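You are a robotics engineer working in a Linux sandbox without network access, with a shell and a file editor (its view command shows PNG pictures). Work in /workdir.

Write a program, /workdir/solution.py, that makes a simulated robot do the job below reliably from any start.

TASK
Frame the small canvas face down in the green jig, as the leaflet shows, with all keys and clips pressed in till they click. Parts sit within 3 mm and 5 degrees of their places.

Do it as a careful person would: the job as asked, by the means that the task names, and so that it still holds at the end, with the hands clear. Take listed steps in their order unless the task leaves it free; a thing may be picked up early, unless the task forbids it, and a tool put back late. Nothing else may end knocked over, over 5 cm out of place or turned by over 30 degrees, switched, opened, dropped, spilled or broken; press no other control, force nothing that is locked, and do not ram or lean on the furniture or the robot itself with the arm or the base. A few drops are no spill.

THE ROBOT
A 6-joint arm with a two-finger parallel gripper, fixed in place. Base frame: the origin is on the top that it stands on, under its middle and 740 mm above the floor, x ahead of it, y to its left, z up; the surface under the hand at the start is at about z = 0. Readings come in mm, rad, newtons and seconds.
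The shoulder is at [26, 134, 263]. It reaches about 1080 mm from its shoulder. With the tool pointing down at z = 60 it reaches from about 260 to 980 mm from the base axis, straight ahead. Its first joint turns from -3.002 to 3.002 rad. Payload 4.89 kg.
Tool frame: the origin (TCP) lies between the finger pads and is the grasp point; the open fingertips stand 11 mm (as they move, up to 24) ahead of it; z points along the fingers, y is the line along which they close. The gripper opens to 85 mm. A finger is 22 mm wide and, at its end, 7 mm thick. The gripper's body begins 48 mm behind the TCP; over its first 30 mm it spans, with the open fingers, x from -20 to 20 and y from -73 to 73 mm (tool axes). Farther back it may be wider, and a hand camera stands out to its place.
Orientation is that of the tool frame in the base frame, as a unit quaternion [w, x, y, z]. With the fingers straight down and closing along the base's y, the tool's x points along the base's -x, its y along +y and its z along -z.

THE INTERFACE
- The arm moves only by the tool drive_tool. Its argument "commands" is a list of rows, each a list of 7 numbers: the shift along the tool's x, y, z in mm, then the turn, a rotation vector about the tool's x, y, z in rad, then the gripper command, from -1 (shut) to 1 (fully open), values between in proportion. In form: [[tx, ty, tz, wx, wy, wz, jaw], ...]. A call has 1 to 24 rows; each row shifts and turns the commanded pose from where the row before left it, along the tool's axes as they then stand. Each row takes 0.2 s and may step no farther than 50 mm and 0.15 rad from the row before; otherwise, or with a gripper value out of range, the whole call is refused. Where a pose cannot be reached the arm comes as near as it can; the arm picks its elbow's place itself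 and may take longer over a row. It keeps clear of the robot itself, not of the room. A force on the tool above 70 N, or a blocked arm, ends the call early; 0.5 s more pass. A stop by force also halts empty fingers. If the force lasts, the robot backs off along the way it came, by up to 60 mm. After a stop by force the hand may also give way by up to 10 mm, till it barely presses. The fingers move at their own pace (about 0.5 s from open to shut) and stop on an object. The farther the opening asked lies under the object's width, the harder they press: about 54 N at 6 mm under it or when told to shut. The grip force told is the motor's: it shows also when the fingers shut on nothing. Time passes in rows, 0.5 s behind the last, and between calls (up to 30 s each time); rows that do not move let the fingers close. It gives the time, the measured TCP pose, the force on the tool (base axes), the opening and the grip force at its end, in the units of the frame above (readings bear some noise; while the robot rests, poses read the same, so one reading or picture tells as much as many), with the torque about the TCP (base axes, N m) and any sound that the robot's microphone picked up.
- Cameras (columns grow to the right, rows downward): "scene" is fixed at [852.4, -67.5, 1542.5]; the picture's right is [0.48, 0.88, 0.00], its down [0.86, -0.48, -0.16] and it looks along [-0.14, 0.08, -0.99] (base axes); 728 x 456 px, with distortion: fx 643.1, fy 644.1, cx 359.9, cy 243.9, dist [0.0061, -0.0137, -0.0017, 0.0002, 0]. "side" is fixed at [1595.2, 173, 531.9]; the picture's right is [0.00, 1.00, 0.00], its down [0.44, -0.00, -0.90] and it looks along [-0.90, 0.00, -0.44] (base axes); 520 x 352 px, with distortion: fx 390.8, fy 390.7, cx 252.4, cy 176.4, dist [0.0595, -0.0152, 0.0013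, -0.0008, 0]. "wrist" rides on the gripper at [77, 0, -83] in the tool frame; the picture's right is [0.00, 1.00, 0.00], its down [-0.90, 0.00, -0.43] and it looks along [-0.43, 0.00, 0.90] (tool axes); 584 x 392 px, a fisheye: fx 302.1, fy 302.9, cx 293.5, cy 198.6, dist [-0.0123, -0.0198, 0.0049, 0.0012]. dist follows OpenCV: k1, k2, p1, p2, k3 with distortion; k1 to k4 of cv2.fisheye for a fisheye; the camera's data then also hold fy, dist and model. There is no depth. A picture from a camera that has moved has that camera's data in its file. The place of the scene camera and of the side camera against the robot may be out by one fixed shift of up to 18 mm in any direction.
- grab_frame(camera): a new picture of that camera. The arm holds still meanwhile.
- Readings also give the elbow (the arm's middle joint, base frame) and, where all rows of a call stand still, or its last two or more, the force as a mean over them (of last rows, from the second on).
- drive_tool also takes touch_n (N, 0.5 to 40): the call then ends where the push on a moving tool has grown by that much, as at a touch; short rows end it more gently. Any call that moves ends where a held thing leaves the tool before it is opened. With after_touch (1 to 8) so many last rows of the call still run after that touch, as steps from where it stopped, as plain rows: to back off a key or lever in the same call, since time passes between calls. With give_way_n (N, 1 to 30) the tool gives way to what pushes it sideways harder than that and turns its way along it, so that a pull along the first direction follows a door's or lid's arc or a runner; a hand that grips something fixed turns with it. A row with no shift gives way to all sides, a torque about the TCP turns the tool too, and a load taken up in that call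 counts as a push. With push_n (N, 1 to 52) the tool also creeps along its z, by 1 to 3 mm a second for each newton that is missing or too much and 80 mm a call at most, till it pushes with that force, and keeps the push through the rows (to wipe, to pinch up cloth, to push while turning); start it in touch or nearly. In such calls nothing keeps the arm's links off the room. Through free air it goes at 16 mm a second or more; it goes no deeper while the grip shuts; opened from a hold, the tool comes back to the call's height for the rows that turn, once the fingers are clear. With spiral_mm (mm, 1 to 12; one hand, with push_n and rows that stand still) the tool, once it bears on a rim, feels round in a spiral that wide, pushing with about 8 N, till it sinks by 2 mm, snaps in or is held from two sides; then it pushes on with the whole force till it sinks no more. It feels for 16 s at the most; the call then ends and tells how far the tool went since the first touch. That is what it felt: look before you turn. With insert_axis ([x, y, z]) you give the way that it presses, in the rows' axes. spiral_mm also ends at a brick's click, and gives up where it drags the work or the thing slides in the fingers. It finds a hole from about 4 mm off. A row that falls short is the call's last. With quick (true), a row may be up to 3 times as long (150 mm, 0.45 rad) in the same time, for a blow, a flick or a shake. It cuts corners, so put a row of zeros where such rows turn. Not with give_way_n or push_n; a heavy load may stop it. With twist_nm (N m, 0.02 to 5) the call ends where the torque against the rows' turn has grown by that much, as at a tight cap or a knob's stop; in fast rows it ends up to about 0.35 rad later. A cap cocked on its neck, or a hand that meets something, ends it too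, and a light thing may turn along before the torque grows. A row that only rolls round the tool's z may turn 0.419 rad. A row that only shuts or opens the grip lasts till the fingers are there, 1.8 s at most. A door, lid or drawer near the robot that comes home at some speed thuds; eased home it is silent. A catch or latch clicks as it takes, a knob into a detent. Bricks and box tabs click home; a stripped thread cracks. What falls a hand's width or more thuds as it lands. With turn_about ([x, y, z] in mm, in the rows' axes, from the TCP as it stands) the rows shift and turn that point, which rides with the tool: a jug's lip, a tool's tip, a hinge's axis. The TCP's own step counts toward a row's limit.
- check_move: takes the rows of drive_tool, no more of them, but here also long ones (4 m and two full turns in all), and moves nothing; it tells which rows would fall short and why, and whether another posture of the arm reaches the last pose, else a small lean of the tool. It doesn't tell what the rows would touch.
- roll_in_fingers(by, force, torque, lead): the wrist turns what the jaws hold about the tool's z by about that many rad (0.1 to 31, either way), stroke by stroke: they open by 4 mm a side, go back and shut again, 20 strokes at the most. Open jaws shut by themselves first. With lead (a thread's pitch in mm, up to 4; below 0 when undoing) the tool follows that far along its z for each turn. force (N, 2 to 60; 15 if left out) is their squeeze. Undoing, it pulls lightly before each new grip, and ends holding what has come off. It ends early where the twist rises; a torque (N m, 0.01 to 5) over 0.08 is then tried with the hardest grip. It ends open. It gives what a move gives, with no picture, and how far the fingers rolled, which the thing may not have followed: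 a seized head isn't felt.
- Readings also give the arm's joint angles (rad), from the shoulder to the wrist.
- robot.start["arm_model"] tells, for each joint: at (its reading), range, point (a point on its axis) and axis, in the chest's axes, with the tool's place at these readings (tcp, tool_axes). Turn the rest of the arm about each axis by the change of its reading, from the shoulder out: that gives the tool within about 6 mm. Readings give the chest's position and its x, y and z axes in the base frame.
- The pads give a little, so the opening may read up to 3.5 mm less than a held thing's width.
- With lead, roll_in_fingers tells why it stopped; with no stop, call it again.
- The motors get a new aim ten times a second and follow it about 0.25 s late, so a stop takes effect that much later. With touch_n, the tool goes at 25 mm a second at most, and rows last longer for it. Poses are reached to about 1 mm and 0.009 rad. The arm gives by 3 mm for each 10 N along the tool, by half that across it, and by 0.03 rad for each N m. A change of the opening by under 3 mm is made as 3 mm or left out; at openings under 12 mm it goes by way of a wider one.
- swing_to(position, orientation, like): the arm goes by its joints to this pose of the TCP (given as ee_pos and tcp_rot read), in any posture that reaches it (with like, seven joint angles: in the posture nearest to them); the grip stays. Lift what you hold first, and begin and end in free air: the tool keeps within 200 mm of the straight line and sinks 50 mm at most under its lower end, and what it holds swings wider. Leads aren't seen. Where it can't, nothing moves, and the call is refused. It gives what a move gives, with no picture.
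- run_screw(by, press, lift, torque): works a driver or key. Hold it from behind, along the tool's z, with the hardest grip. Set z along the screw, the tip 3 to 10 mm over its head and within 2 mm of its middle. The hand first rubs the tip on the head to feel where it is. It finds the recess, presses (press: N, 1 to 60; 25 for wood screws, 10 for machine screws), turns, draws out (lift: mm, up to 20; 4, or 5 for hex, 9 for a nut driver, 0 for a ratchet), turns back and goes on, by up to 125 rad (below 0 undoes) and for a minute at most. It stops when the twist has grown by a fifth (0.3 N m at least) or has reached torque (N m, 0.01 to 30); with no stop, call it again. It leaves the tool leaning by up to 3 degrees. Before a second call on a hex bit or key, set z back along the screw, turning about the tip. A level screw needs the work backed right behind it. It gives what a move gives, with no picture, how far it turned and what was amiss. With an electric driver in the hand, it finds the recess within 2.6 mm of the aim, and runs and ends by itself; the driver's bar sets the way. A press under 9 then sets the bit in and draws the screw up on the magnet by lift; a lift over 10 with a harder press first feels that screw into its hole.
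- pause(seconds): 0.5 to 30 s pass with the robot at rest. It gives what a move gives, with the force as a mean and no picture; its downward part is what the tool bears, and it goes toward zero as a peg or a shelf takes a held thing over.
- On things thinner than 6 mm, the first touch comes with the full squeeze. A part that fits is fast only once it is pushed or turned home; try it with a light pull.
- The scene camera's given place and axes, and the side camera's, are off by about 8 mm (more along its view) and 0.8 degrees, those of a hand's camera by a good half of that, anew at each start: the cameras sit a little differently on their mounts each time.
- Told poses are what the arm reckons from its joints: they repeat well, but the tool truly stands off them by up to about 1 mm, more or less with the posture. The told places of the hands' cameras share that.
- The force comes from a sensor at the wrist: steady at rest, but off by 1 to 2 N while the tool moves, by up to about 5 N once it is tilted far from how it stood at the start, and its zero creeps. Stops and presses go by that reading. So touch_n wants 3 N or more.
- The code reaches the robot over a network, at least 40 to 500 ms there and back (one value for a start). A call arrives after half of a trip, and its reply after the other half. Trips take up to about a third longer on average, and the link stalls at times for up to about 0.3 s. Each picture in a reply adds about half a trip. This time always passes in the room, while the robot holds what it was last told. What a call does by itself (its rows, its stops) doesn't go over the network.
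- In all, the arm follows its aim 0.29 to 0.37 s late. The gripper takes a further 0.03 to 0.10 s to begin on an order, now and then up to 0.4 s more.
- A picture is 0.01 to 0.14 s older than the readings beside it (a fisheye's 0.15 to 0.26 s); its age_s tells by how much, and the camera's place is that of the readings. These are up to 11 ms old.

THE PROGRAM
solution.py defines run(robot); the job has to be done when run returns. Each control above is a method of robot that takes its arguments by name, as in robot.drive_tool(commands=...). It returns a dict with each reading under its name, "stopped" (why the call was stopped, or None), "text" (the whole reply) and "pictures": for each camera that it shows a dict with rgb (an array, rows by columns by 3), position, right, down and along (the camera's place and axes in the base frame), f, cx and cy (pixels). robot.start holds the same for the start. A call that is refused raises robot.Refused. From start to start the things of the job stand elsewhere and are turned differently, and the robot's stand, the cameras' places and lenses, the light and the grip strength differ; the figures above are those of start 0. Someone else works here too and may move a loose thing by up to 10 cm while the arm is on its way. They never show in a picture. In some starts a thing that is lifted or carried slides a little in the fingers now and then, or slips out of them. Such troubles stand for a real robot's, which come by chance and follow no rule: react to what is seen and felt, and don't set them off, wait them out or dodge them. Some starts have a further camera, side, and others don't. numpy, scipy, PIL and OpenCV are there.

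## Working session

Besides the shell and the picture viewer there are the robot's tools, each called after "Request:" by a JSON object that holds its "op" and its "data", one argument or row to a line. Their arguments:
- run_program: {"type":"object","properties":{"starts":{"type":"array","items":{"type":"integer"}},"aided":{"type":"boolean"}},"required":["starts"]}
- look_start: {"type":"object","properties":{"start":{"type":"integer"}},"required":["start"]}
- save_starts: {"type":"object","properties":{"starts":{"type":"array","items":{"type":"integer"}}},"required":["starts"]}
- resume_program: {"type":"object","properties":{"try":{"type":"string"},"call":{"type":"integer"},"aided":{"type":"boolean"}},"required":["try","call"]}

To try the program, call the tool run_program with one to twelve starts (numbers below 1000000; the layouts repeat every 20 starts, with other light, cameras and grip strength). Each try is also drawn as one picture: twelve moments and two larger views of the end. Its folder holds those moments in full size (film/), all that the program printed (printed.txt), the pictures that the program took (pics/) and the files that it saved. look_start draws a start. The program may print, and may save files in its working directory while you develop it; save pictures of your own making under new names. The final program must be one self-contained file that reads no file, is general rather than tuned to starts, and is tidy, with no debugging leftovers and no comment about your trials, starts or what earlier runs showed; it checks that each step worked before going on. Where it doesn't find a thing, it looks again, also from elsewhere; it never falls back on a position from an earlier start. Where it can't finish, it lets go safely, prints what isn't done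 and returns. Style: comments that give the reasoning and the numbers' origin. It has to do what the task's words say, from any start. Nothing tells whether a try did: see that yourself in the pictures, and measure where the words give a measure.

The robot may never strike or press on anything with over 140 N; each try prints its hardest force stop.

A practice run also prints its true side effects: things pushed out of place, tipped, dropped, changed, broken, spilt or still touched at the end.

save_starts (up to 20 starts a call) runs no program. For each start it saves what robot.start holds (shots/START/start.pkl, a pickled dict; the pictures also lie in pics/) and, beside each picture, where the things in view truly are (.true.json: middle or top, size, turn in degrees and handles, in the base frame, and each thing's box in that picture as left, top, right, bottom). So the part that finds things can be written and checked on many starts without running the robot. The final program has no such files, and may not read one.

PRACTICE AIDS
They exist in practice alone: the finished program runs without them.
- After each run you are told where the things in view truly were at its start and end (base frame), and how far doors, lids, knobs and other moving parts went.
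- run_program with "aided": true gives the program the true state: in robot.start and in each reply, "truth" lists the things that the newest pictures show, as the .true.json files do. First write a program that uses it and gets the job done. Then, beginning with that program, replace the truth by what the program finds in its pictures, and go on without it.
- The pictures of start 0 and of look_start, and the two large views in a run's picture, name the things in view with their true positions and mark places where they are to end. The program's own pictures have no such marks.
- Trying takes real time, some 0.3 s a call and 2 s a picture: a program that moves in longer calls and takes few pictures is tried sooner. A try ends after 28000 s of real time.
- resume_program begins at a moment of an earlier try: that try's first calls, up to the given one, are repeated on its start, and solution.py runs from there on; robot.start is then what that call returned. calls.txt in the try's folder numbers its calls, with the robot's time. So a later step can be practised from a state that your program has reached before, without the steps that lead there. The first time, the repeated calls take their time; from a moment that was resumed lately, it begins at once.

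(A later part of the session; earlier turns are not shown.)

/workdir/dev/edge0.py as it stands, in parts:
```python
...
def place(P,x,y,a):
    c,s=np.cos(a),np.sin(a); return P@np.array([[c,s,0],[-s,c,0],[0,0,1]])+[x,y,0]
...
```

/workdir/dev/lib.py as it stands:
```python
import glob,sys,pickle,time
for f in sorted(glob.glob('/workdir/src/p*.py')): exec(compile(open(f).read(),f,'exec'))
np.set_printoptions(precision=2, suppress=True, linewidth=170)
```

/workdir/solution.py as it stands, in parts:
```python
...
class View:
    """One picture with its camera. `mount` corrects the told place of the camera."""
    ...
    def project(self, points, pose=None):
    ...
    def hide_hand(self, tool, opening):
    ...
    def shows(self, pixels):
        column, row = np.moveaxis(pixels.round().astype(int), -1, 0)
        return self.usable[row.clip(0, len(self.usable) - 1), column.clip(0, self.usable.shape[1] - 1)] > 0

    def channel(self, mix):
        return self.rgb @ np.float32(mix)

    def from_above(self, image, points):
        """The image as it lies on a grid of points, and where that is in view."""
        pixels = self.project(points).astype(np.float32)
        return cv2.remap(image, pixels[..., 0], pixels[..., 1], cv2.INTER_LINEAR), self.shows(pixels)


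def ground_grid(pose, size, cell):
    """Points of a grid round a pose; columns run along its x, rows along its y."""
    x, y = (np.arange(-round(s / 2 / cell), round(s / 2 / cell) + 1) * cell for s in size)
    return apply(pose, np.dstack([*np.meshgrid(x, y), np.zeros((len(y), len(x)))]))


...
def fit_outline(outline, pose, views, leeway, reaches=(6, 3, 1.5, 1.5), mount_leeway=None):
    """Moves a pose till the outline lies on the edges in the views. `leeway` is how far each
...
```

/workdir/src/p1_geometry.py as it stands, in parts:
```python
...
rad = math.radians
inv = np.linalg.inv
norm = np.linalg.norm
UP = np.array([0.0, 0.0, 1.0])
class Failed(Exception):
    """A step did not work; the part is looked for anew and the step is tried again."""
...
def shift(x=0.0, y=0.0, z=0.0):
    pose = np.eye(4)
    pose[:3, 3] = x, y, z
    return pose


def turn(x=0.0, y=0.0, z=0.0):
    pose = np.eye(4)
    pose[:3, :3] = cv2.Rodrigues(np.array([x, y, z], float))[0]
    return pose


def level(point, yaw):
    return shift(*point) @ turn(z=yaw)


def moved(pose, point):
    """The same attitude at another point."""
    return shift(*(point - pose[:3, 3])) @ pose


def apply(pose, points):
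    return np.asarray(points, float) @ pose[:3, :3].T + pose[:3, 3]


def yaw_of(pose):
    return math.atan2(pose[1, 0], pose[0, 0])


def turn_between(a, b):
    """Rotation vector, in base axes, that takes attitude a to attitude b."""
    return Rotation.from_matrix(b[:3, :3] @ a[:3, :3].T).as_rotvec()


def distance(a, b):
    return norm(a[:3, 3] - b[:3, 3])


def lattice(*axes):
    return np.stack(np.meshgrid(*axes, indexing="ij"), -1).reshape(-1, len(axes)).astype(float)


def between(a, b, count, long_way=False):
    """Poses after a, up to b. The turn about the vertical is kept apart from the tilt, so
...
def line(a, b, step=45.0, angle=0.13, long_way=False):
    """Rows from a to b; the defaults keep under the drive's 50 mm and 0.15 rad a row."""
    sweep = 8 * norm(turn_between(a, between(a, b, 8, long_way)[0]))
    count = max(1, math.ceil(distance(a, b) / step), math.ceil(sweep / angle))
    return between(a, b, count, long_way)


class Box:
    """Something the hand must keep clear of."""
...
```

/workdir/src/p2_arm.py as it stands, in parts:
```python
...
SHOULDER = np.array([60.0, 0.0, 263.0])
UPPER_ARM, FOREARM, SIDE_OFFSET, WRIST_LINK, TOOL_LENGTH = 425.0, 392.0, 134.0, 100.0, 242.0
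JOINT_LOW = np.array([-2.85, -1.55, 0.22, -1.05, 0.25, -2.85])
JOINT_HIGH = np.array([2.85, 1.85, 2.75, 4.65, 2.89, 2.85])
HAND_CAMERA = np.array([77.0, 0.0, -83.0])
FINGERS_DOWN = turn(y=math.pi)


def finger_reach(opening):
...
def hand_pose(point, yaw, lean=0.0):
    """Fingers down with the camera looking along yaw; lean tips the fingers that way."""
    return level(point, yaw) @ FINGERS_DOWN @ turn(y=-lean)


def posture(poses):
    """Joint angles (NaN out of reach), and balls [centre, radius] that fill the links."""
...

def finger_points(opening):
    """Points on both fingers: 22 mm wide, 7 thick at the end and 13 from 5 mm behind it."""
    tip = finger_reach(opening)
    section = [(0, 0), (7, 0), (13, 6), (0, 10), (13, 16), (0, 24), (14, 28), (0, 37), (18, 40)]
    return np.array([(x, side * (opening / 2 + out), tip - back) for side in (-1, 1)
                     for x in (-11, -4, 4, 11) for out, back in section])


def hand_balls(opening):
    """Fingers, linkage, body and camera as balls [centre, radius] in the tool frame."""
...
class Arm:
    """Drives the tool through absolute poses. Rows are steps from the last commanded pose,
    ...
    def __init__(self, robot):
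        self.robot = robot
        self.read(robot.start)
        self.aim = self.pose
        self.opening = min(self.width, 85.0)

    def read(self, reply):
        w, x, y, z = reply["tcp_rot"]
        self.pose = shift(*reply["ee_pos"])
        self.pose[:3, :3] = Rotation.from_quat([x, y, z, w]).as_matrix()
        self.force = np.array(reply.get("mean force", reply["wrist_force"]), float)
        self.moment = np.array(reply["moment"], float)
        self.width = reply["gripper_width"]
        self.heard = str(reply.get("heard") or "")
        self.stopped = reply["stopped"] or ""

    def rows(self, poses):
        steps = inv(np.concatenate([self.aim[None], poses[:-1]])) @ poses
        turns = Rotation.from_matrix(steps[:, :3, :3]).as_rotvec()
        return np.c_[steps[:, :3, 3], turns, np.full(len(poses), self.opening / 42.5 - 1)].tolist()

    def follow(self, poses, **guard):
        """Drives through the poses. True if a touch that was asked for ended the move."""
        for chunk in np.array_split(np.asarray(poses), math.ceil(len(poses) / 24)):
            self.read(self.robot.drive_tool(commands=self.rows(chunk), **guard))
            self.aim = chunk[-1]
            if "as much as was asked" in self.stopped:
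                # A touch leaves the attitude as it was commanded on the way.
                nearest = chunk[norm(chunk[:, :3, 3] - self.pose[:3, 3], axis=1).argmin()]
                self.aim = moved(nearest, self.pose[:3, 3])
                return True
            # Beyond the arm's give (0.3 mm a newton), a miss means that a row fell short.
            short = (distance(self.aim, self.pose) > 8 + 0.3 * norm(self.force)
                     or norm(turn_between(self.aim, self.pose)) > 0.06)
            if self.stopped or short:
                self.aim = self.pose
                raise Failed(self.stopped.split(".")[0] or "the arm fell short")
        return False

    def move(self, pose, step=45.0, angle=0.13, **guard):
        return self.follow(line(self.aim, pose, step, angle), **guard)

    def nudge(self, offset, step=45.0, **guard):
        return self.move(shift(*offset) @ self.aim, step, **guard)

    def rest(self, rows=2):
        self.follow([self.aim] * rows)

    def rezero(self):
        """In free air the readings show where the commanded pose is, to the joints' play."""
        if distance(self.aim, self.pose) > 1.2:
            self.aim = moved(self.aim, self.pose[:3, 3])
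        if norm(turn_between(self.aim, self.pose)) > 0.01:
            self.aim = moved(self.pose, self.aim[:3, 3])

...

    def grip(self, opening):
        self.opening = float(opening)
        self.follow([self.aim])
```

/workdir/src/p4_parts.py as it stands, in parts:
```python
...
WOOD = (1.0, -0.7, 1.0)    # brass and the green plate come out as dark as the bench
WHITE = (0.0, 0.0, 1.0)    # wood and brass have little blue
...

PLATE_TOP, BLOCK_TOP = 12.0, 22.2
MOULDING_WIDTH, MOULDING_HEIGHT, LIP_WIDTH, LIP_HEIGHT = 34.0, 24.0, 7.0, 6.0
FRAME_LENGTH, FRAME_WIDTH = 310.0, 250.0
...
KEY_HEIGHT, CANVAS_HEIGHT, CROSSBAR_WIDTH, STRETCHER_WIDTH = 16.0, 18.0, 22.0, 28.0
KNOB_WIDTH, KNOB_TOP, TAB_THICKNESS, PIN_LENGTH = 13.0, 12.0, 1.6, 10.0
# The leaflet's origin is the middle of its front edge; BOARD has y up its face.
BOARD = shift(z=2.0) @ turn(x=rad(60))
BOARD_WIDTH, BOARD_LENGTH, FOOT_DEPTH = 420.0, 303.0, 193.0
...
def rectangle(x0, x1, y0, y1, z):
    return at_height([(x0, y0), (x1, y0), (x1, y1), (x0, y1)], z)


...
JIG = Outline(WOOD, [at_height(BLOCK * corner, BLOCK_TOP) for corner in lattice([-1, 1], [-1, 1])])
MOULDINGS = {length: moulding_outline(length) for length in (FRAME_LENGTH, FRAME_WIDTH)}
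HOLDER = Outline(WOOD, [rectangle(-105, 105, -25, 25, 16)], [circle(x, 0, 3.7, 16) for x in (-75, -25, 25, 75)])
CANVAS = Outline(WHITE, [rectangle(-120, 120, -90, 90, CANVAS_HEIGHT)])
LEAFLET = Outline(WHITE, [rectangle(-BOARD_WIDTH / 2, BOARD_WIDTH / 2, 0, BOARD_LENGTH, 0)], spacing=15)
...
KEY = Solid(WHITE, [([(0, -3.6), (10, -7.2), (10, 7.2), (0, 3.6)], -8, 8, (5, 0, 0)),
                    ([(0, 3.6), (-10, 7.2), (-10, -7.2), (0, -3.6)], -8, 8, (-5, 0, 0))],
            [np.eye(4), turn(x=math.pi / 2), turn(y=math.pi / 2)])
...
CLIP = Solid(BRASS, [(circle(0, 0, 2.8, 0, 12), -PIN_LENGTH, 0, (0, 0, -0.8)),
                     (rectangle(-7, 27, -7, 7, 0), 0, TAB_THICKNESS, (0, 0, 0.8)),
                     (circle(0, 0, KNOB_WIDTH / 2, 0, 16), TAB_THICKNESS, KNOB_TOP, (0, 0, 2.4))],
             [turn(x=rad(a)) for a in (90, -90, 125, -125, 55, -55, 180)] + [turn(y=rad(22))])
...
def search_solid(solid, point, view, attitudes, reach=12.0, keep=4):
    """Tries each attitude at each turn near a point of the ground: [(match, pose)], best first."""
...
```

View /workdir/view/a.jpg

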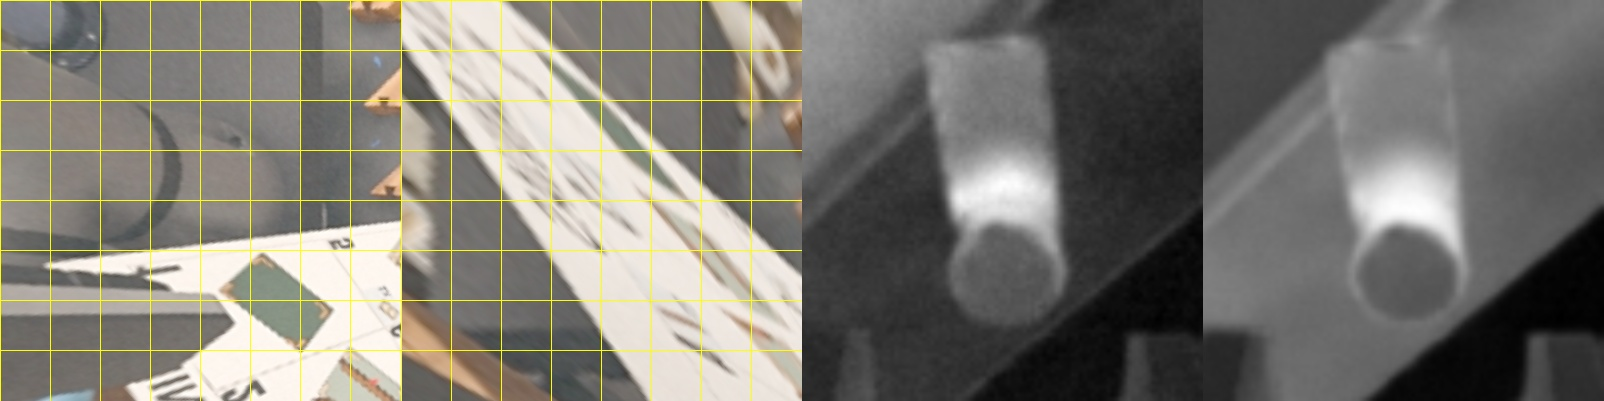

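```bash
cd /workdir; python3 - <<'E'
s=open('src/p4_parts.py').read()
s=s.replace("KNOB_WIDTH, KNOB_TOP, TAB_THICKNESS, PIN_LENGTH = 13.0,","KNOB_WIDTH, KNOB_TOP, TAB_THICKNESS, PIN_LENGTH = 14.0,")
open('src/p4_parts.py','w').write(s)
s=open('src/p2_arm.py').read()
s=s.replace('''        self.heard = str(reply.get("heard") or "")
''','''        self.clicks += any(word in str(reply.get("heard")) for word in ("snap", "click"))
''').replace('''        self.robot = robot
        self.read''','''        self.robot = robot
        self.clicks = 0
        self.read''')
s=s.replace('''    def grip(self, opening):
        self.opening = float(opening)
        self.follow([self.aim])
''','''    def grip(self, opening):
        if opening != self.opening:
            self.opening = float(opening)
            self.follow([self.aim])

    def push(self, force, spiral=None):
        """Presses straight down with a force; with a spiral it feels round for a hole first."""
        down = -self.aim[2, :3]
        feel = {"spiral_mm": spiral, "insert_axis": down.tolist()} if spiral else {}
        self.read(self.robot.drive_tool(commands=self.rows(np.array([self.aim] * 3)), push_n=force, **feel))
        # Unless the call was stopped, the command lies deeper than the tool by the arm's give.
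        self.aim = self.pose if self.stopped else moved(self.aim, self.pose[:3, 3] - GIVE * self.force[2] * UP)

    def can_follow(self, poses):
        """Asks the robot whether its own body is in the way."""
        few = np.asarray(poses)[np.unique(np.linspace(0, len(poses) - 1, 24).round().astype(int))]
        try:
            return "short" not in self.robot.check_move(commands=self.rows(few))["text"]
        except self.robot.Refused:
            return False
''')
s=s.replace("FINGERS_DOWN = turn(y=math.pi)\n","FINGERS_DOWN = turn(y=math.pi)\nGIVE = 0.3  # mm a newton, along the tool\n")
s=s.replace("# Beyond the arm's give (0.3 mm a newton), a miss","# Beyond the arm's give, a miss").replace("8 + 0.3 * norm(self.force)","8 + GIVE * norm(self.force)")
s=s.replace("JOINT_HIGH = np.array([2.85, 1.85, 2.75,","JOINT_HIGH = np.array([2.85, 1.85, 2.73,")
s=s.replace('''def finger_points(opening):''','''def in_range(joints):
    """Swung to the left, the elbow may not go back: the robot's mast stands there."""
    at_mast = (joints[:, 0] > 0.45) & (joints[:, 1] < -0.2)
    return np.all((joints > JOINT_LOW) & (joints < JOINT_HIGH), 1) & ~at_mast


def finger_points(opening):''')
open('src/p2_arm.py','w').write(s)
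s=open('src/p1_geometry.py').read()
s=s.replace('''def apply(pose, points):''','''def raised(pose, height):
    return shift(z=height) @ pose


def apply(pose, points):''')
open('src/p1_geometry.py','w').write(s)
E
cat > src/p5_finding.py <<'E'
# ----------------------------------------------------------------------------------------
# Finding things in pictures
# ----------------------------------------------------------------------------------------

class Kind:
    """A sort of thing: its look (an Outline or a Solid), and boxes (low, high) that fill it."""

    def __init__(self, name, look, *boxes):
        self.name, self.look, self.boxes = name, look, boxes
        self.small = isinstance(look, Solid)
        self.middle = (np.min([low for low, _ in boxes], 0) + np.max([high for _, high in boxes], 0)) / 2


def moulding_kind(name, length):
    half = length / 2
    return Kind(name, MOULDINGS[length], ((-half + 5, -17, 0), (half - 5, 0, MOULDING_HEIGHT)),
                ((-half + 22, 0, 0), (half - 22, 17, MOULDING_HEIGHT)),
                ((-half + 36, 17, 0), (half - 36, 17 + LIP_WIDTH, LIP_HEIGHT)))


LONG, SHORT = moulding_kind("long moulding", FRAME_LENGTH), moulding_kind("short moulding", FRAME_WIDTH)
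RACK = Kind("clip holder", HOLDER, ((-105, -25, 0), (105, 25, 16)))
PICTURE = Kind("canvas", CANVAS, ((-120, -90, 0), (120, 90, CANVAS_HEIGHT)))
KEYS = Kind("key", KEY, ((-10, -7.2, -8), (10, 7.2, 8)))
CLIPS = Kind("clip", CLIP, ((-7, -7, 0), (27, 7, TAB_THICKNESS)), ((-7, -7, 0), (7, 7, KNOB_TOP)),
             ((-3, -3, -PIN_LENGTH), (3, 3, 0)))


class Thing:
    def __init__(self, kind, pose, match, view):
        self.kind, self.pose, self.match, self.view = kind, pose, match, view
        self.placed = False
        self.failures = 0

    @property
    def point(self):
        return apply(self.pose, self.kind.middle)

    def boxes(self, pose=None):
        return [Box(self.pose if pose is None else pose, low, high) for low, high in self.kind.boxes]

    def points(self, pose=None):
        return np.vstack([box.points(8 if self.kind.small else 24) for box in self.boxes(pose)])


def match_shape(chart, cell, face, angles, band):
    """For each cell of a chart: how well a face centred there fits at its best turn (mean
    inside less mean in a band round it), and that turn."""
    half = math.ceil((norm(face[:, :2], axis=1).max() + band) / cell) + 1
    padded = cv2.copyMakeBorder(chart, half, half, half, half, cv2.BORDER_CONSTANT, value=0)
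    best, turns = np.full(chart.shape, -np.inf, np.float32), np.zeros(chart.shape)
    for angle in angles:
        inside = np.zeros((2 * half + 1,) * 2, np.uint8)
        corners = apply(turn(z=angle), face)[:, :2] / cell + half
        cv2.fillPoly(inside, [(corners * 16).round().astype(np.int32)], 1, shift=4)
        gap = cv2.distanceTransform(1 - inside, cv2.DIST_L2, 3) * cell
        around = (gap > 0) & (gap <= band)
        score = cv2.matchTemplate(padded, np.float32(inside / inside.sum() - around / around.sum()), cv2.TM_CCORR)
        turns[score > best] = angle
        best = np.maximum(best, score)
    return best, turns


def peaks(score, window, least, count):
    top = (score >= cv2.dilate(score, np.ones((window, window), np.uint8))) & (score > least)
    return sorted(map(tuple, np.argwhere(top)), key=lambda cell: -score[cell])[:count]


def find_jig(views):
    """The green plate, 360 by 300. The ratio of green to red is used because a colour cast
    only shifts it as a whole. The blocks then give the exact pose."""
    grid = ground_grid(shift(*views[0].pose[:2, 3], PLATE_TOP), (1700, 1700), 8.0)
    total, count = np.zeros(grid.shape[:2], np.float32), 1e-3
    for view in views:
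        smooth = np.log(cv2.GaussianBlur(view.rgb, (0, 0), 1.5) + 8)
        green, shown = view.from_above(smooth[..., 1] - smooth[..., 0], grid)
        total, count = total + green * shown, count + shown
    chart = np.float32(np.where(count > 0.5, total / count - np.median((total / count)[count > 0.5]), 0))
    score, turns = match_shape(chart, 8.0, rectangle(-180, 180, -150, 150, 0), np.radians(range(0, 180, 3)), 30)
    for cell in peaks(score, 21, 0.08, 3):
        pose, share, _ = fit_outline(JIG, level([*grid[cell][:2], 0], turns[cell]), views,
                                     (10, 10, 0, 0, 0, 0.05), (14, 10, 6, 4, 4), (3, 3, 3, 0.007, 0.007, 0.007))
        if share > 0.4:
            return pose
    return None


def find_leaflet(views, jig, guess=None):
    """The white board, standing beside one of the jig's long sides (or near a guess). Tried
    on a coarse grid of poses, then on finer ones, then fitted by its edges."""
    def ring(out):
        corners = rectangle(-BOARD_WIDTH / 2 - out, BOARD_WIDTH / 2 + out, -out, BOARD_LENGTH + out, 0)
        return np.vstack([np.linspace(a, b, 8, endpoint=False) for a, b in zip(corners, np.roll(corners, -1, 0))])

    charts = []
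    for view in views:
        white = cv2.morphologyEx(view.rgb.min(2), cv2.MORPH_CLOSE, np.ones((7, 7)))  # wipes the print
        charts.append((cv2.GaussianBlur(white, (0, 0), 1.5) / 40 - 3).clip(-0.5, 0.5) * view.usable)

    def best(poses, margin):
        points = apply(BOARD, np.vstack([ring(-margin), ring(-70), ring(margin)]))
        points = points @ poses[:, :3, :3].transpose(0, 2, 1) + poses[:, None, :3, 3]
        score = 0
        for view, chart in zip(views, charts):
            pixels = view.project(points).astype(np.float32)
            score = score + cv2.remap(chart, pixels, None, cv2.INTER_LINEAR) @ np.repeat([1, 0.5, -1], 32)
        return poses[score.argmax()]

    def around(pose, across, along, step, angle, count):
        spots = lattice(np.arange(-across, across + 1, step), np.arange(-along, along + 1, step), [0])
        return np.array([pose @ turn(z=k * angle) for k in range(-count, count + 1)])[:, None] + \
            np.array([shift(*pose[:3, :3] @ spot) - np.eye(4) for spot in spots])

    guesses = [jig @ turn(z=k * math.pi) @ shift(y=270) for k in (0, 1)] if guess is None else [guess]
    pose = best(np.concatenate([around(g, 240, 140, 20, rad(5), 6).reshape(-1, 4, 4) for g in guesses]), 22)
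    pose = best(around(pose, 28, 28, 4, rad(1), 7).reshape(-1, 4, 4), 7)
    board, share, _ = fit_outline(LEAFLET, pose @ BOARD, views, (5, 5, 5, 0.004, 0.02, 0.02), (6, 4, 3, 3))
    foot = board @ inv(BOARD)
    return level([*foot[:2, 3], 0], yaw_of(foot)), share


def find_large(view, bench, kinds, taken):
    """Mouldings, holder and canvas, by the shapes of their top faces. `taken` are the boxes of
    what is known to stand there for good; they count neither for nor against a shape."""
    centre = (apply(inv(bench), view.pose[:3, 3] + 250 * view.pose[:3, 2]) * [1, 1, 0])
    grid = ground_grid(bench @ shift(*centre) @ shift(z=22), (760, 760), 3.0)
    rgb, shown = view.from_above(cv2.GaussianBlur(view.rgb, (0, 0), 0.8), grid)
    on_bench = np.all(np.abs(apply(inv(bench), grid)[..., :2] - BENCH_MIDDLE) < BENCH_HALF, -1)
    known = np.zeros(view.usable.shape, np.uint8)
    for box in taken:
        cv2.fillConvexPoly(known, cv2.convexHull(view.project(box.points(40)).round().astype(np.int32)), 1)
    shown &= on_bench & (view.from_above(known, grid)[0] == 0)
    red, green, blue = np.moveaxis(rgb + 1, -1, 0)
    ground = np.percentile(blue[shown], 35) if shown.any() else 60.0
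    bright = (2 * (red / ground - 1.5)).clip(0, 1) * 0.5 + (red / ground - 2).clip(0, 1) * 0.5
    charts = {WOOD: bright * (10 * (red - blue) / (red + blue) - 1.2).clip(0, 1),
              WHITE: (blue / ground - 1.4).clip(0, 1)}
    found = []
    for kind in kinds:
        chart = np.float32((charts[kind.look.mix] - 0.4) * shown)
        if chart.max() < 0.2:
            continue
        angles = np.radians(range(0, 360 if kind in (LONG, SHORT) else 180, 3))
        score, turns = match_shape(chart, 3.0, kind.look.faces[0], angles, 12)
        for cell in peaks(score, 9, 0.35, 6):
            pose = level([*grid[cell][:2], 0], turns[cell] + yaw_of(bench))
            for guess in [pose, pose @ turn(z=math.pi)][:1 + (kind in (LONG, SHORT))]:
                fitted, share, _ = fit_outline(kind.look, guess, [view], (6, 5, 0, 0, 0, 0.04), (9, 5, 3, 2))
                tilted, more, _ = fit_outline(kind.look, fitted, [view], (4, 4, 10, 0.1, 0.1, 0.03), (9, 6, 4, 2, 2))
                if more > share + 0.12:  # it lies on something
                    fitted, share = tilted, more - 0.05
                if share > 0.6 and view.shows(view.project(apply(fitted, kind.look.points))).mean() > 0.75:
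                    found.append(Thing(kind, fitted, share, view))
    kept = []
    for thing in sorted(found, key=lambda t: -t.match):
        if not any(box.gap(thing.point) < 5 for other in kept for box in other.boxes()):
            kept.append(thing)
    return kept


def find_small(view, bench, kind, ground_at, ruled_out):
    """Keys or clips: spots of their colour, each then compared with drawings of the part."""
    reach = 0.9 * view.pose[2, 3] + 40
    grid = ground_grid(shift(*view.pose[:2, 3] + 0.5 * view.pose[2, 3] * view.pose[:2, 2], 12), (2 * reach,) * 2, 1.5)
    chart, shown = view.from_above(view.channel(kind.look.mix), grid)
    inner = cv2.erode(shown.astype(np.uint8), np.ones((15, 15))) > 0
    inner &= np.all(np.abs(apply(inv(bench), grid)[..., :2] - BENCH_MIDDLE) < BENCH_HALF, -1)
    # An opening takes away what is long or wide, such as edges and mouldings' lips.
    smooth = cv2.GaussianBlur(chart, (0, 0), 2.0)
    bars = [cv2.line(np.zeros((31, 31), np.uint8), (round(15 - 15 * math.cos(a)), round(15 - 15 * math.sin(a))),
                     (round(15 + 15 * math.cos(a)), round(15 + 15 * math.sin(a))), 1) for a in np.radians(range(0, 180, 10))]
    spots = smooth - np.max([cv2.morphologyEx(smooth, cv2.MORPH_OPEN, bar) for bar in bars], 0)
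    found = []
    for cell in peaks(np.float32(spots * inner), 13, 22, 14):
        ray, point = grid[cell] - view.pose[:3, 3], grid[cell]
        for _ in range(2):
            ground = ground_at(point)
            point = grid[cell] + ray * (ground + 11 - grid[cell][2]) / ray[2]
        if ruled_out(point) or any(norm(thing.point - point) < 16 for thing in found):
            continue
        match, pose = search_solid(kind.look, np.r_[point[:2], ground], view, kind.look.attitudes)[0]
        if match > 0.5:
            found.append(Thing(kind, pose, match, view))
    return found


def tab_heading(view, hole):
    """Which way the tab of a clip standing in a hole points, and how clearly. Polished brass
    can be as pale as the wood, so this goes by the tab's three edges, not its colour."""
    image = cv2.GaussianBlur(view.rgb, (0, 0), 0.7)
    edges = [((x, 7 * side, 0), (0, 0.7, 0)) for x in range(9, 27) for side in (-1, 1)]
    edges += [((27, y, 0), (0.7, 0, 0)) for y in range(-6, 7)]
    points, across = (np.array(column, float) for column in zip(*edges))
    yaws, scores = np.radians(np.arange(0, 360, 0.5)), []
    for yaw in yaws:
        pose = level(hole + (TAB_THICKNESS + 0.6) * UP, yaw)
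        pixels = view.project(apply(pose, np.stack([points - across, points + across]))).astype(np.float32)
        one, other = cv2.remap(image, pixels, None, cv2.INTER_LINEAR)
        scores.append(np.sqrt(norm(one - other, axis=1)).mean())
    scores = np.convolve(np.tile(scores, 3), np.hanning(9), "same")[len(yaws):-len(yaws)]
    return yaws[scores.argmax()], scores.max() / np.median(scores)


E
python3 - <<'E'
s=open('/workdir/src/p4_parts.py').read()
s=s.replace('''PLATE_TOP, BLOCK_TOP = 12.0, 22.2
''','''# The jig is screwed to the bench; in its axes (x along it, y to the back) the top spans this.
BENCH_MIDDLE, BENCH_HALF = np.array([0.0, 125.0]), np.array([600.0, 350.0])
PLATE_TOP, BLOCK_TOP = 12.0, 22.2
''')
open('/workdir/src/p4_parts.py','w').write(s)
E
cat > src/p6_bench.py <<'E'
# ----------------------------------------------------------------------------------------
# The workplace: what stands where, looking about and getting about
# ----------------------------------------------------------------------------------------

SIGHT = np.array([-math.sin(rad(18)), 0, math.cos(rad(18))])  # middle of the view past the fingers
BASE_PLATE = Box(np.eye(4), (-152, -152, 80), (152, 152, 102))  # it overhangs the bench


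def leaflet_boxes(pose, doubt):
    """Board, foot and the struts behind the board, grown by the doubt in their place."""
    half = BOARD_WIDTH / 2 + doubt
    return [Box(pose @ BOARD, (-half, -doubt, -3 - doubt), (half, BOARD_LENGTH + doubt, doubt)),
            Box(pose, (-half, -doubt, 0), (half, FOOT_DEPTH + doubt, 3)),
            Box(pose, (-half + 60, 100, 0), (half - 60, 165, 170))]


def smallest_gap(boxes, centres, radii):
    """For each pose's balls, the smallest gap to the boxes; beyond 50 mm is of no interest."""
    gap = np.full(len(centres), 50.0)
    low, high = (centres - radii[:, None]).min(0), (centres + radii[:, None]).max(0)
    for box in boxes:
        extent = np.abs(box.pose[:3, :3]) @ box.half + 12
        near = np.all((low < box.pose[:3, 3] + extent) & (high > box.pose[:3, 3] - extent), 1)
        if near.any():
            gap = np.minimum(gap, (box.gap(centres[:, near]) - radii[near]).min(1))
    return gap


class Workplace:
    def __init__(self, robot):
        self.robot, self.arm = robot, Arm(robot)
        self.mount, self.balance = np.eye(4), 1.0
        self.jig = self.leaflet = None
        self.doubt = 15.0  # in the leaflet's place, till the camera is calibrated
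        self.things = []
        self.held = self.grasp = None  # the part in the hand, and the tool's pose in its axes

    # ---- room to move

    def fixtures(self):
        """The jig, the robot's base plate and the chest behind the bench (160 high)."""
        blocks = [Box(self.jig, *np.sort([low * corner, high * corner], 0)) for corner in lattice([-1, 1], [-1, 1], [1])
                  for low, high in ((np.array([105, 125, 0]), np.array([174, 144, BLOCK_TOP])),
                                    (np.array([155, 75, 0]), np.array([174, 144, BLOCK_TOP])))]
        return blocks + [Box(self.jig, (-180, -150, 0), (180, 150, PLATE_TOP)), BASE_PLATE,
                         Box(self.jig, (-410, 472, 0), (410, 1100, 165))]

    def boxes(self, skip=None, leaflet=True):
        boxes = self.fixtures() + (leaflet_boxes(self.leaflet, self.doubt) if leaflet else [])
        return boxes + [box for thing in self.things if thing not in (skip, self.held) for box in thing.boxes()]

    def balls(self, poses, opening, load=None):
        """Which poses are in range, and for those the balls that fill arm, hand and load."""
        joints, centres, radii = posture(poses)
        valid = in_range(joints)
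        hand = hand_balls(opening) if load is None else np.vstack([hand_balls(opening), load])
        points = hand[:, :3] @ poses[valid, :3, :3].transpose(0, 2, 1) + poses[valid, None, :3, 3]
        return valid, np.concatenate([centres[valid], points], 1), np.r_[radii + 3, hand[:, 3]]

    def room(self, poses, opening, boxes, load=None):
        """The smallest gap between the robot and anything else at each pose; -99 out of range."""
        poses = np.asarray(poses)
        valid, centres, radii = self.balls(poses, opening, load)
        gap = np.full(len(poses), -99.0)
        if valid.any():
            gap[valid] = np.minimum(smallest_gap(boxes, centres, radii), (centres[..., 2] - radii).min(1))
        return gap

    def ground_at(self, point):
        """Height of what a small part would lie on there."""
        boxes = self.fixtures()[:-2] + [box for thing in self.things if not thing.kind.small and thing is not self.held
                                        for box in thing.boxes()]
        heights = np.arange(0.0, 60.0, 0.5)
        column = np.c_[np.tile(point[:2], (len(heights), 1)), heights]
        return heights[np.min([box.gap(column) for box in boxes], 0) <= 0.01].max(initial=0.0)

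    def routes(self, start, goal, hanging):
        """Ways to a pose as (up, across, down), the low and straight ones first: a part that
        slips should not fall far. `hanging` tells how far hand and load reach under the TCP."""
        def lifted(pose, height):
            return raised(pose, max(0.0, height + hanging(pose) - pose[2, 3]))

        low = 34.0 if self.held else 62.0  # over mouldings on the bench; over clips on the frame
        stops = [apply(self.jig, spot) for spot in ((0, 0, 0), (260, 40, 0), (0, -120, 0), (-230, -90, 0), (330, 200, 0))]
        for heights, vias in (((low, 48, 62, 95), [None]), ((48, 70), stops), ((160, 300), [None] + stops)):
            for height in sorted({max(h, low) for h in heights}):
                top = lifted(goal, height)
                for first in sorted({low, height}, reverse=True):
                    up = lifted(start, first)
                    for via in vias:
                        for long_way in (False, True):
                            if via is None:
                                yield up, [(top, long_way)]
                                continue
                            for halfway in (up, between(up, top, 2, long_way)[0], top):
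                                stop = lifted(moved(halfway, via + UP * min(up[2, 3], top[2, 3])), height)
                                yield up, [(stop, long_way and halfway is top), (top, long_way and halfway is up)]

    def travel(self, goal):
        """Goes to a pose in free air by a way on which nothing is touched."""
        arm = self.arm
        arm.rezero()
        opening, boxes, load = max(arm.width, 0.0), self.boxes(), None
        reach = finger_points(opening)
        if self.held:
            points = self.held.points(inv(self.grasp))
            load, reach = np.c_[points, np.full(len(points), 6.0)], np.vstack([reach, points])
        # The arm lags 0.3 s and cuts corners, so it halts at each; a load goes more slowly.
        step, angle = (30.0, 0.1) if self.held else (45.0, 0.13)
        at_start, at_goal = self.room([arm.aim, goal], opening, boxes, load)
        for up, legs in self.routes(arm.aim, goal, lambda pose: -(reach @ pose[2, :3]).min()):
            across, last = [], up
            for pose, long_way in legs:
                across += [*line(last, pose, step, angle, long_way), pose]
                last = pose
            rise, sink = line(arm.aim, up, 20.0), line(last, goal, 15.0)
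            joints = posture(np.array([up, *across]))[0]
            if not np.all(np.abs(np.diff(joints, axis=0)) < 0.7):
                continue
            gap = self.room([*rise, up, *across, *sink], opening, boxes, load)
            if (gap[:len(rise)].min() < min(at_start, 0) - 1 or gap[-len(sink):].min() < min(at_goal, 0) - 1
                    or gap[len(rise):-len(sink)].min() < (0 if self.held else min(at_start, 0) - 1)):
                continue
            path = [*rise, up] * int(distance(arm.aim, up) > 0.5) + across
            path += [last, *sink] * int(distance(last, goal) > 0.5)
            if arm.can_follow(path):
                arm.follow(path)
                return
        raise Failed("no clear way")

    # ---- looking

    def snap(self):
        """A picture from the hand. It is up to 0.26 s old, so the arm rests first."""
        self.arm.rest(1)
        view = View(self.robot.grab_frame(camera="wrist")["pictures"]["wrist"], self.mount, self.balance)
        view.hide_hand(self.arm.pose, self.arm.width)
        return view

    def look(self, point, span, yaw=None, slant=0.0):
        """Looks at a point from `span` mm, as nearly from above (or at that slant) as the
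        room allows. A yaw says which way is up in the picture."""
        poses, costs = [], []
        for heading, lean in lattice(np.radians(range(0, 360, 15)), np.radians([-55, -42, -30, -18, -5, 8, 22])):
            pose = hand_pose((0, 0, 0), heading, lean)
            poses.append(moved(pose, point - pose[:3, :3] @ (HAND_CAMERA + span * SIGHT)))
            wanted = norm(turn_between(self.arm.aim, pose)) * 0.1 if yaw is None else 1 - math.cos(heading - yaw)
            costs.append(abs(abs(lean + rad(18)) - slant) + wanted)
        costs = np.where(self.room(poses, self.arm.opening, self.boxes()) > 4, costs, np.inf)
        for k in np.argsort(costs)[:4]:
            if np.isfinite(costs[k]):
                try:
                    self.travel(poses[k])
                    return self.snap()
                except Failed:
                    if self.arm.stopped:
                        raise
        raise Failed("no place to look from")

    def loose(self, kind):
        return [thing for thing in self.things if thing.kind is kind and not thing.placed and thing is not self.held]

    def update(self, view, kinds):
        """Brings the list of loose things up to date with what a picture shows well."""
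        def well_seen(thing):
            points = np.vstack([thing.points(), thing.point + lattice([-20, 20], [-20, 20], [0])])
            return (view.shows(view.project(points)).mean() > 0.95
                    and norm((thing.point - view.pose[:3, 3])[:2]) < 0.6 * view.pose[2, 3])

        def ruled_out(point):
            ray = np.linspace(point, view.pose[:3, 3], 60)
            return (min(box.gap(ray).min() for box in leaflet_boxes(self.leaflet, 4) + [BASE_PLATE]) < 4
                    or any(norm(t.point - point) < 20 for t in self.things if t.placed and t.kind.small))

        def merge(found, sorts):
            for old in [thing for kind in sorts for thing in self.loose(kind)]:
                same = [new for new in found if new.kind is old.kind and norm(new.point - old.point) < 16]
                if same:
                    found.remove(same[0])
                    if well_seen(same[0]) or not old.view or same[0].match > old.match:
                        old.pose, old.match, old.view = same[0].pose, same[0].match, view
                elif well_seen(old):
                    self.things.remove(old)
            self.things += found

        large = [kind for kind in kinds if not kind.small]
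        if large:
            taken = self.fixtures()[:8] + leaflet_boxes(self.leaflet, 0)[:2]
            taken += [box for thing in self.things if thing.placed for box in thing.boxes()]
            merge(find_large(view, self.jig, large, taken), large)
        for kind in kinds:
            if kind.small:
                merge(find_small(view, self.jig, kind, self.ground_at, ruled_out), [kind])

    def survey(self, spots, kinds, yaw=None):
        self.arm.grip(85)
        for x, y in spots:
            try:
                self.update(self.look(apply(self.jig, (x, y, 0)), 340, yaw), kinds)
            except Failed as trouble:
                print("could not look at a part of the bench:", trouble)
                self.back_off()

    def back_off(self):
        """After a stop: straight up a little, so that the next way starts in free air."""
        if self.arm.stopped:
            self.arm.nudge(25 * UP, 10)

    # ---- first bearings

    def look_round(self, swing):
        """Three pictures all round from 420 mm up, well above the leaflet. Only the hand rolls:
        a swing of the arm could push the leaflet over with the shoulder."""
        arm = self.arm

        def lookout(angle, roll):
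            return shift(*SHOULDER[:2]) @ turn(z=angle) @ hand_pose((520, SIDE_OFFSET, 420), roll)

        now = posture(arm.pose[None])[0][0]
        arm.move(raised(arm.aim, max(0.0, 340 - arm.aim[2, 3])))
        arm.move(lookout(now[0], -now[5]))
        rolls = np.array([-2.1, 0, 2.1]) * (1 if now[5] > 0 else -1)
        count = 1 + math.ceil(max(abs(swing - now[0]) / 0.08, abs(rolls[0] + now[5]) / 0.1))
        arm.follow([lookout(*x) for x in np.linspace((now[0], -now[5]), (swing, rolls[0]), count)])
        views = []
        for roll in rolls:
            arm.move(lookout(swing, roll))
            views.append(self.snap())
        return views

    def get_bearings(self):
        """Finds the jig and the leaflet, and the bench's grey for the white balance."""
        self.arm.grip(85)
        swing = posture(self.arm.pose[None])[0][0, 0]
        for _ in range(4):
            views = self.look_round(swing)
            self.jig = find_jig(views)
            if self.jig is not None:
                # From a little left of the jig the leaflet's face is seen, not its back.
                beside = math.atan2(*(self.jig[:3, 3] - SHOULDER)[1::-1]) + 0.15
                if swing <= beside + 0.1:
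                    break
                swing = beside
            else:
                swing += math.copysign(0.4, 0.5 - swing)  # on toward the middle of the bench
        if self.jig is None:
            raise Failed("the jig was not found")
        around = ground_grid(self.jig, (700, 430), 6.0)
        colours = np.vstack([rgb[shown] for rgb, shown in (view.from_above(view.rgb, around) for view in views)])
        dull = colours[(colours[:, 1] < colours[:, 0] * 1.1) & (colours.sum(1) < np.percentile(colours.sum(1), 45))]
        self.balance = 60 / np.median(dull, 0)
        for view in views:
            view.rgb *= self.balance
        self.leaflet, _ = find_leaflet(views, self.jig)
        if apply(inv(self.jig), self.leaflet[:3, 3])[1] < 0:
            self.jig = self.jig @ turn(z=math.pi)
        return views

    def calibrate(self, views):
        """The hand camera sits about 5 mm and half a degree off its told place. The jig's
        blocks, seen from all round, near and far, show by how much."""
        start = yaw_of(self.jig)
        plan = [((0, 0), 300, 0, 0), ((140, 110), 150, 0.8, 0.4), ((0, 0), 270, 1.6, 0.3), ((140, -110), 150, -0.6, 0.0),
                ((0, 0), 270, -1.6, 0.3), ((140, -110), 150, -2.6, 0.4), ((0, 0), 300, -3.1, 0)]
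        views = list(views)
        for (x, y), span, yaw, slant in plan:
            try:
                views.append(self.look(apply(self.jig, (x, y, BLOCK_TOP)), span, start + yaw, slant))
            except Failed:
                self.back_off()
        self.jig, share, change = fit_outline(JIG, self.jig, views, (8, 8, 0.7, 0, 0, 0.03), (10, 8, 5, 3, 2, 1.5, 1.5),
                                              (5, 5, 5, 0.01, 0.01, 0.01))
        if share < 0.6:
            raise Failed("the camera could not be calibrated on the jig")
        self.mount = self.mount @ change
        self.jig[2, 3] = 0.0
        for view in views:
            view.pose = view.told @ self.mount
        return views


E
cat > dev/devlog.py <<'E'
import pickle, time
np.set_printoptions(precision=2, suppress=True, linewidth=170)
LOG = []
_snap = Workplace.snap
def snap(self):
    self.arm.rest(1)
    o = self.robot.grab_frame(camera="wrist"); pic = o["pictures"]["wrist"]
    view = View(pic, self.mount, self.balance); view.hide_hand(self.arm.pose, self.arm.width)
    import inspect
    view.truth = o.get('truth'); view.index = len(LOG); LOG.append(1)
    with open('log.pkl', 'ab') as f:
        pickle.dump(dict(pic=pic, tool=self.arm.pose, width=self.arm.width, mount=self.mount, balance=self.balance, truth=view.truth, jig=self.jig, leaflet=self.leaflet,
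            by='<'.join(s.function for s in inspect.stack(0)[1:4]), held=self.held and (self.held.kind.name, self.grasp),
            things=[(t.kind.name, t.pose, t.placed) for t in self.things]), f)
    return view
Workplace.snap = snap
E
cat > dev/ex11.py <<'E'
def run(robot):
    w=Workplace(robot); t=time.time()
    V=w.get_bearings(); print('jig',w.jig[:2,3],math.degrees(yaw_of(w.jig)),'leaf',apply(w.leaflet,(0,96.5,0)),math.degrees(yaw_of(w.leaflet)),w.balance)
    V2=w.calibrate(V); print('jig',w.jig[:2,3],math.degrees(yaw_of(w.jig)),len(V2),w.mount[:3,3],1e3*turn_between(np.eye(4),w.mount))
    w.leaflet,s=find_leaflet(V,w.jig,w.leaflet); w.doubt=4; print('leaf',apply(w.leaflet,(0,96.5,0)),math.degrees(yaw_of(w.leaflet)),s)
    for x,y in ((120,160),(380,300),(400,0),(-350,0)):
        try: w.look(apply(w.jig,(x,y,0)),340)
        except Failed as e: print(x,y,e)
E
cat src/p*.py dev/devlog.py dev/ex11.py > solution.py
cat > dev/fake.py <<'E'
# offline check of the first looks with the start pictures
exec(open('dev/lib.py').read())
for s in (0,2,8,15,1,13,14,17):
    d=pickle.load(open(f'shots/{s}/start.pkl','rb')); v=View(d['pictures']['wrist']); v.hide_hand(hand_pose(d['ee_pos'],0),85)
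    t=time.time(); J=find_jig([v]); print(s,None if J is None else (J[:2,3],math.degrees(yaw_of(J))),time.time()-t)
    if J is not None and s in(0,15): t=time.time(); L,sh=find_leaflet([v],J); print(apply(L,(0,96.5,0)),math.degrees(yaw_of(L)),sh,time.time()-t)
E
python3 dev/fake.py
```

```text
0 None 0.16760015487670898
2 None 0.1497817039489746
8 (array([600.99, 109.8 ]), 45.105309521950424) 0.14734315872192383
15 None 0.16304230690002441
1 None 0.15037250518798828
13 (array([589.65, 109.28]), 44.98437977350136) 0.14453601837158203
14 None 0.14591145515441895
17 None 0.1470777988433838
```

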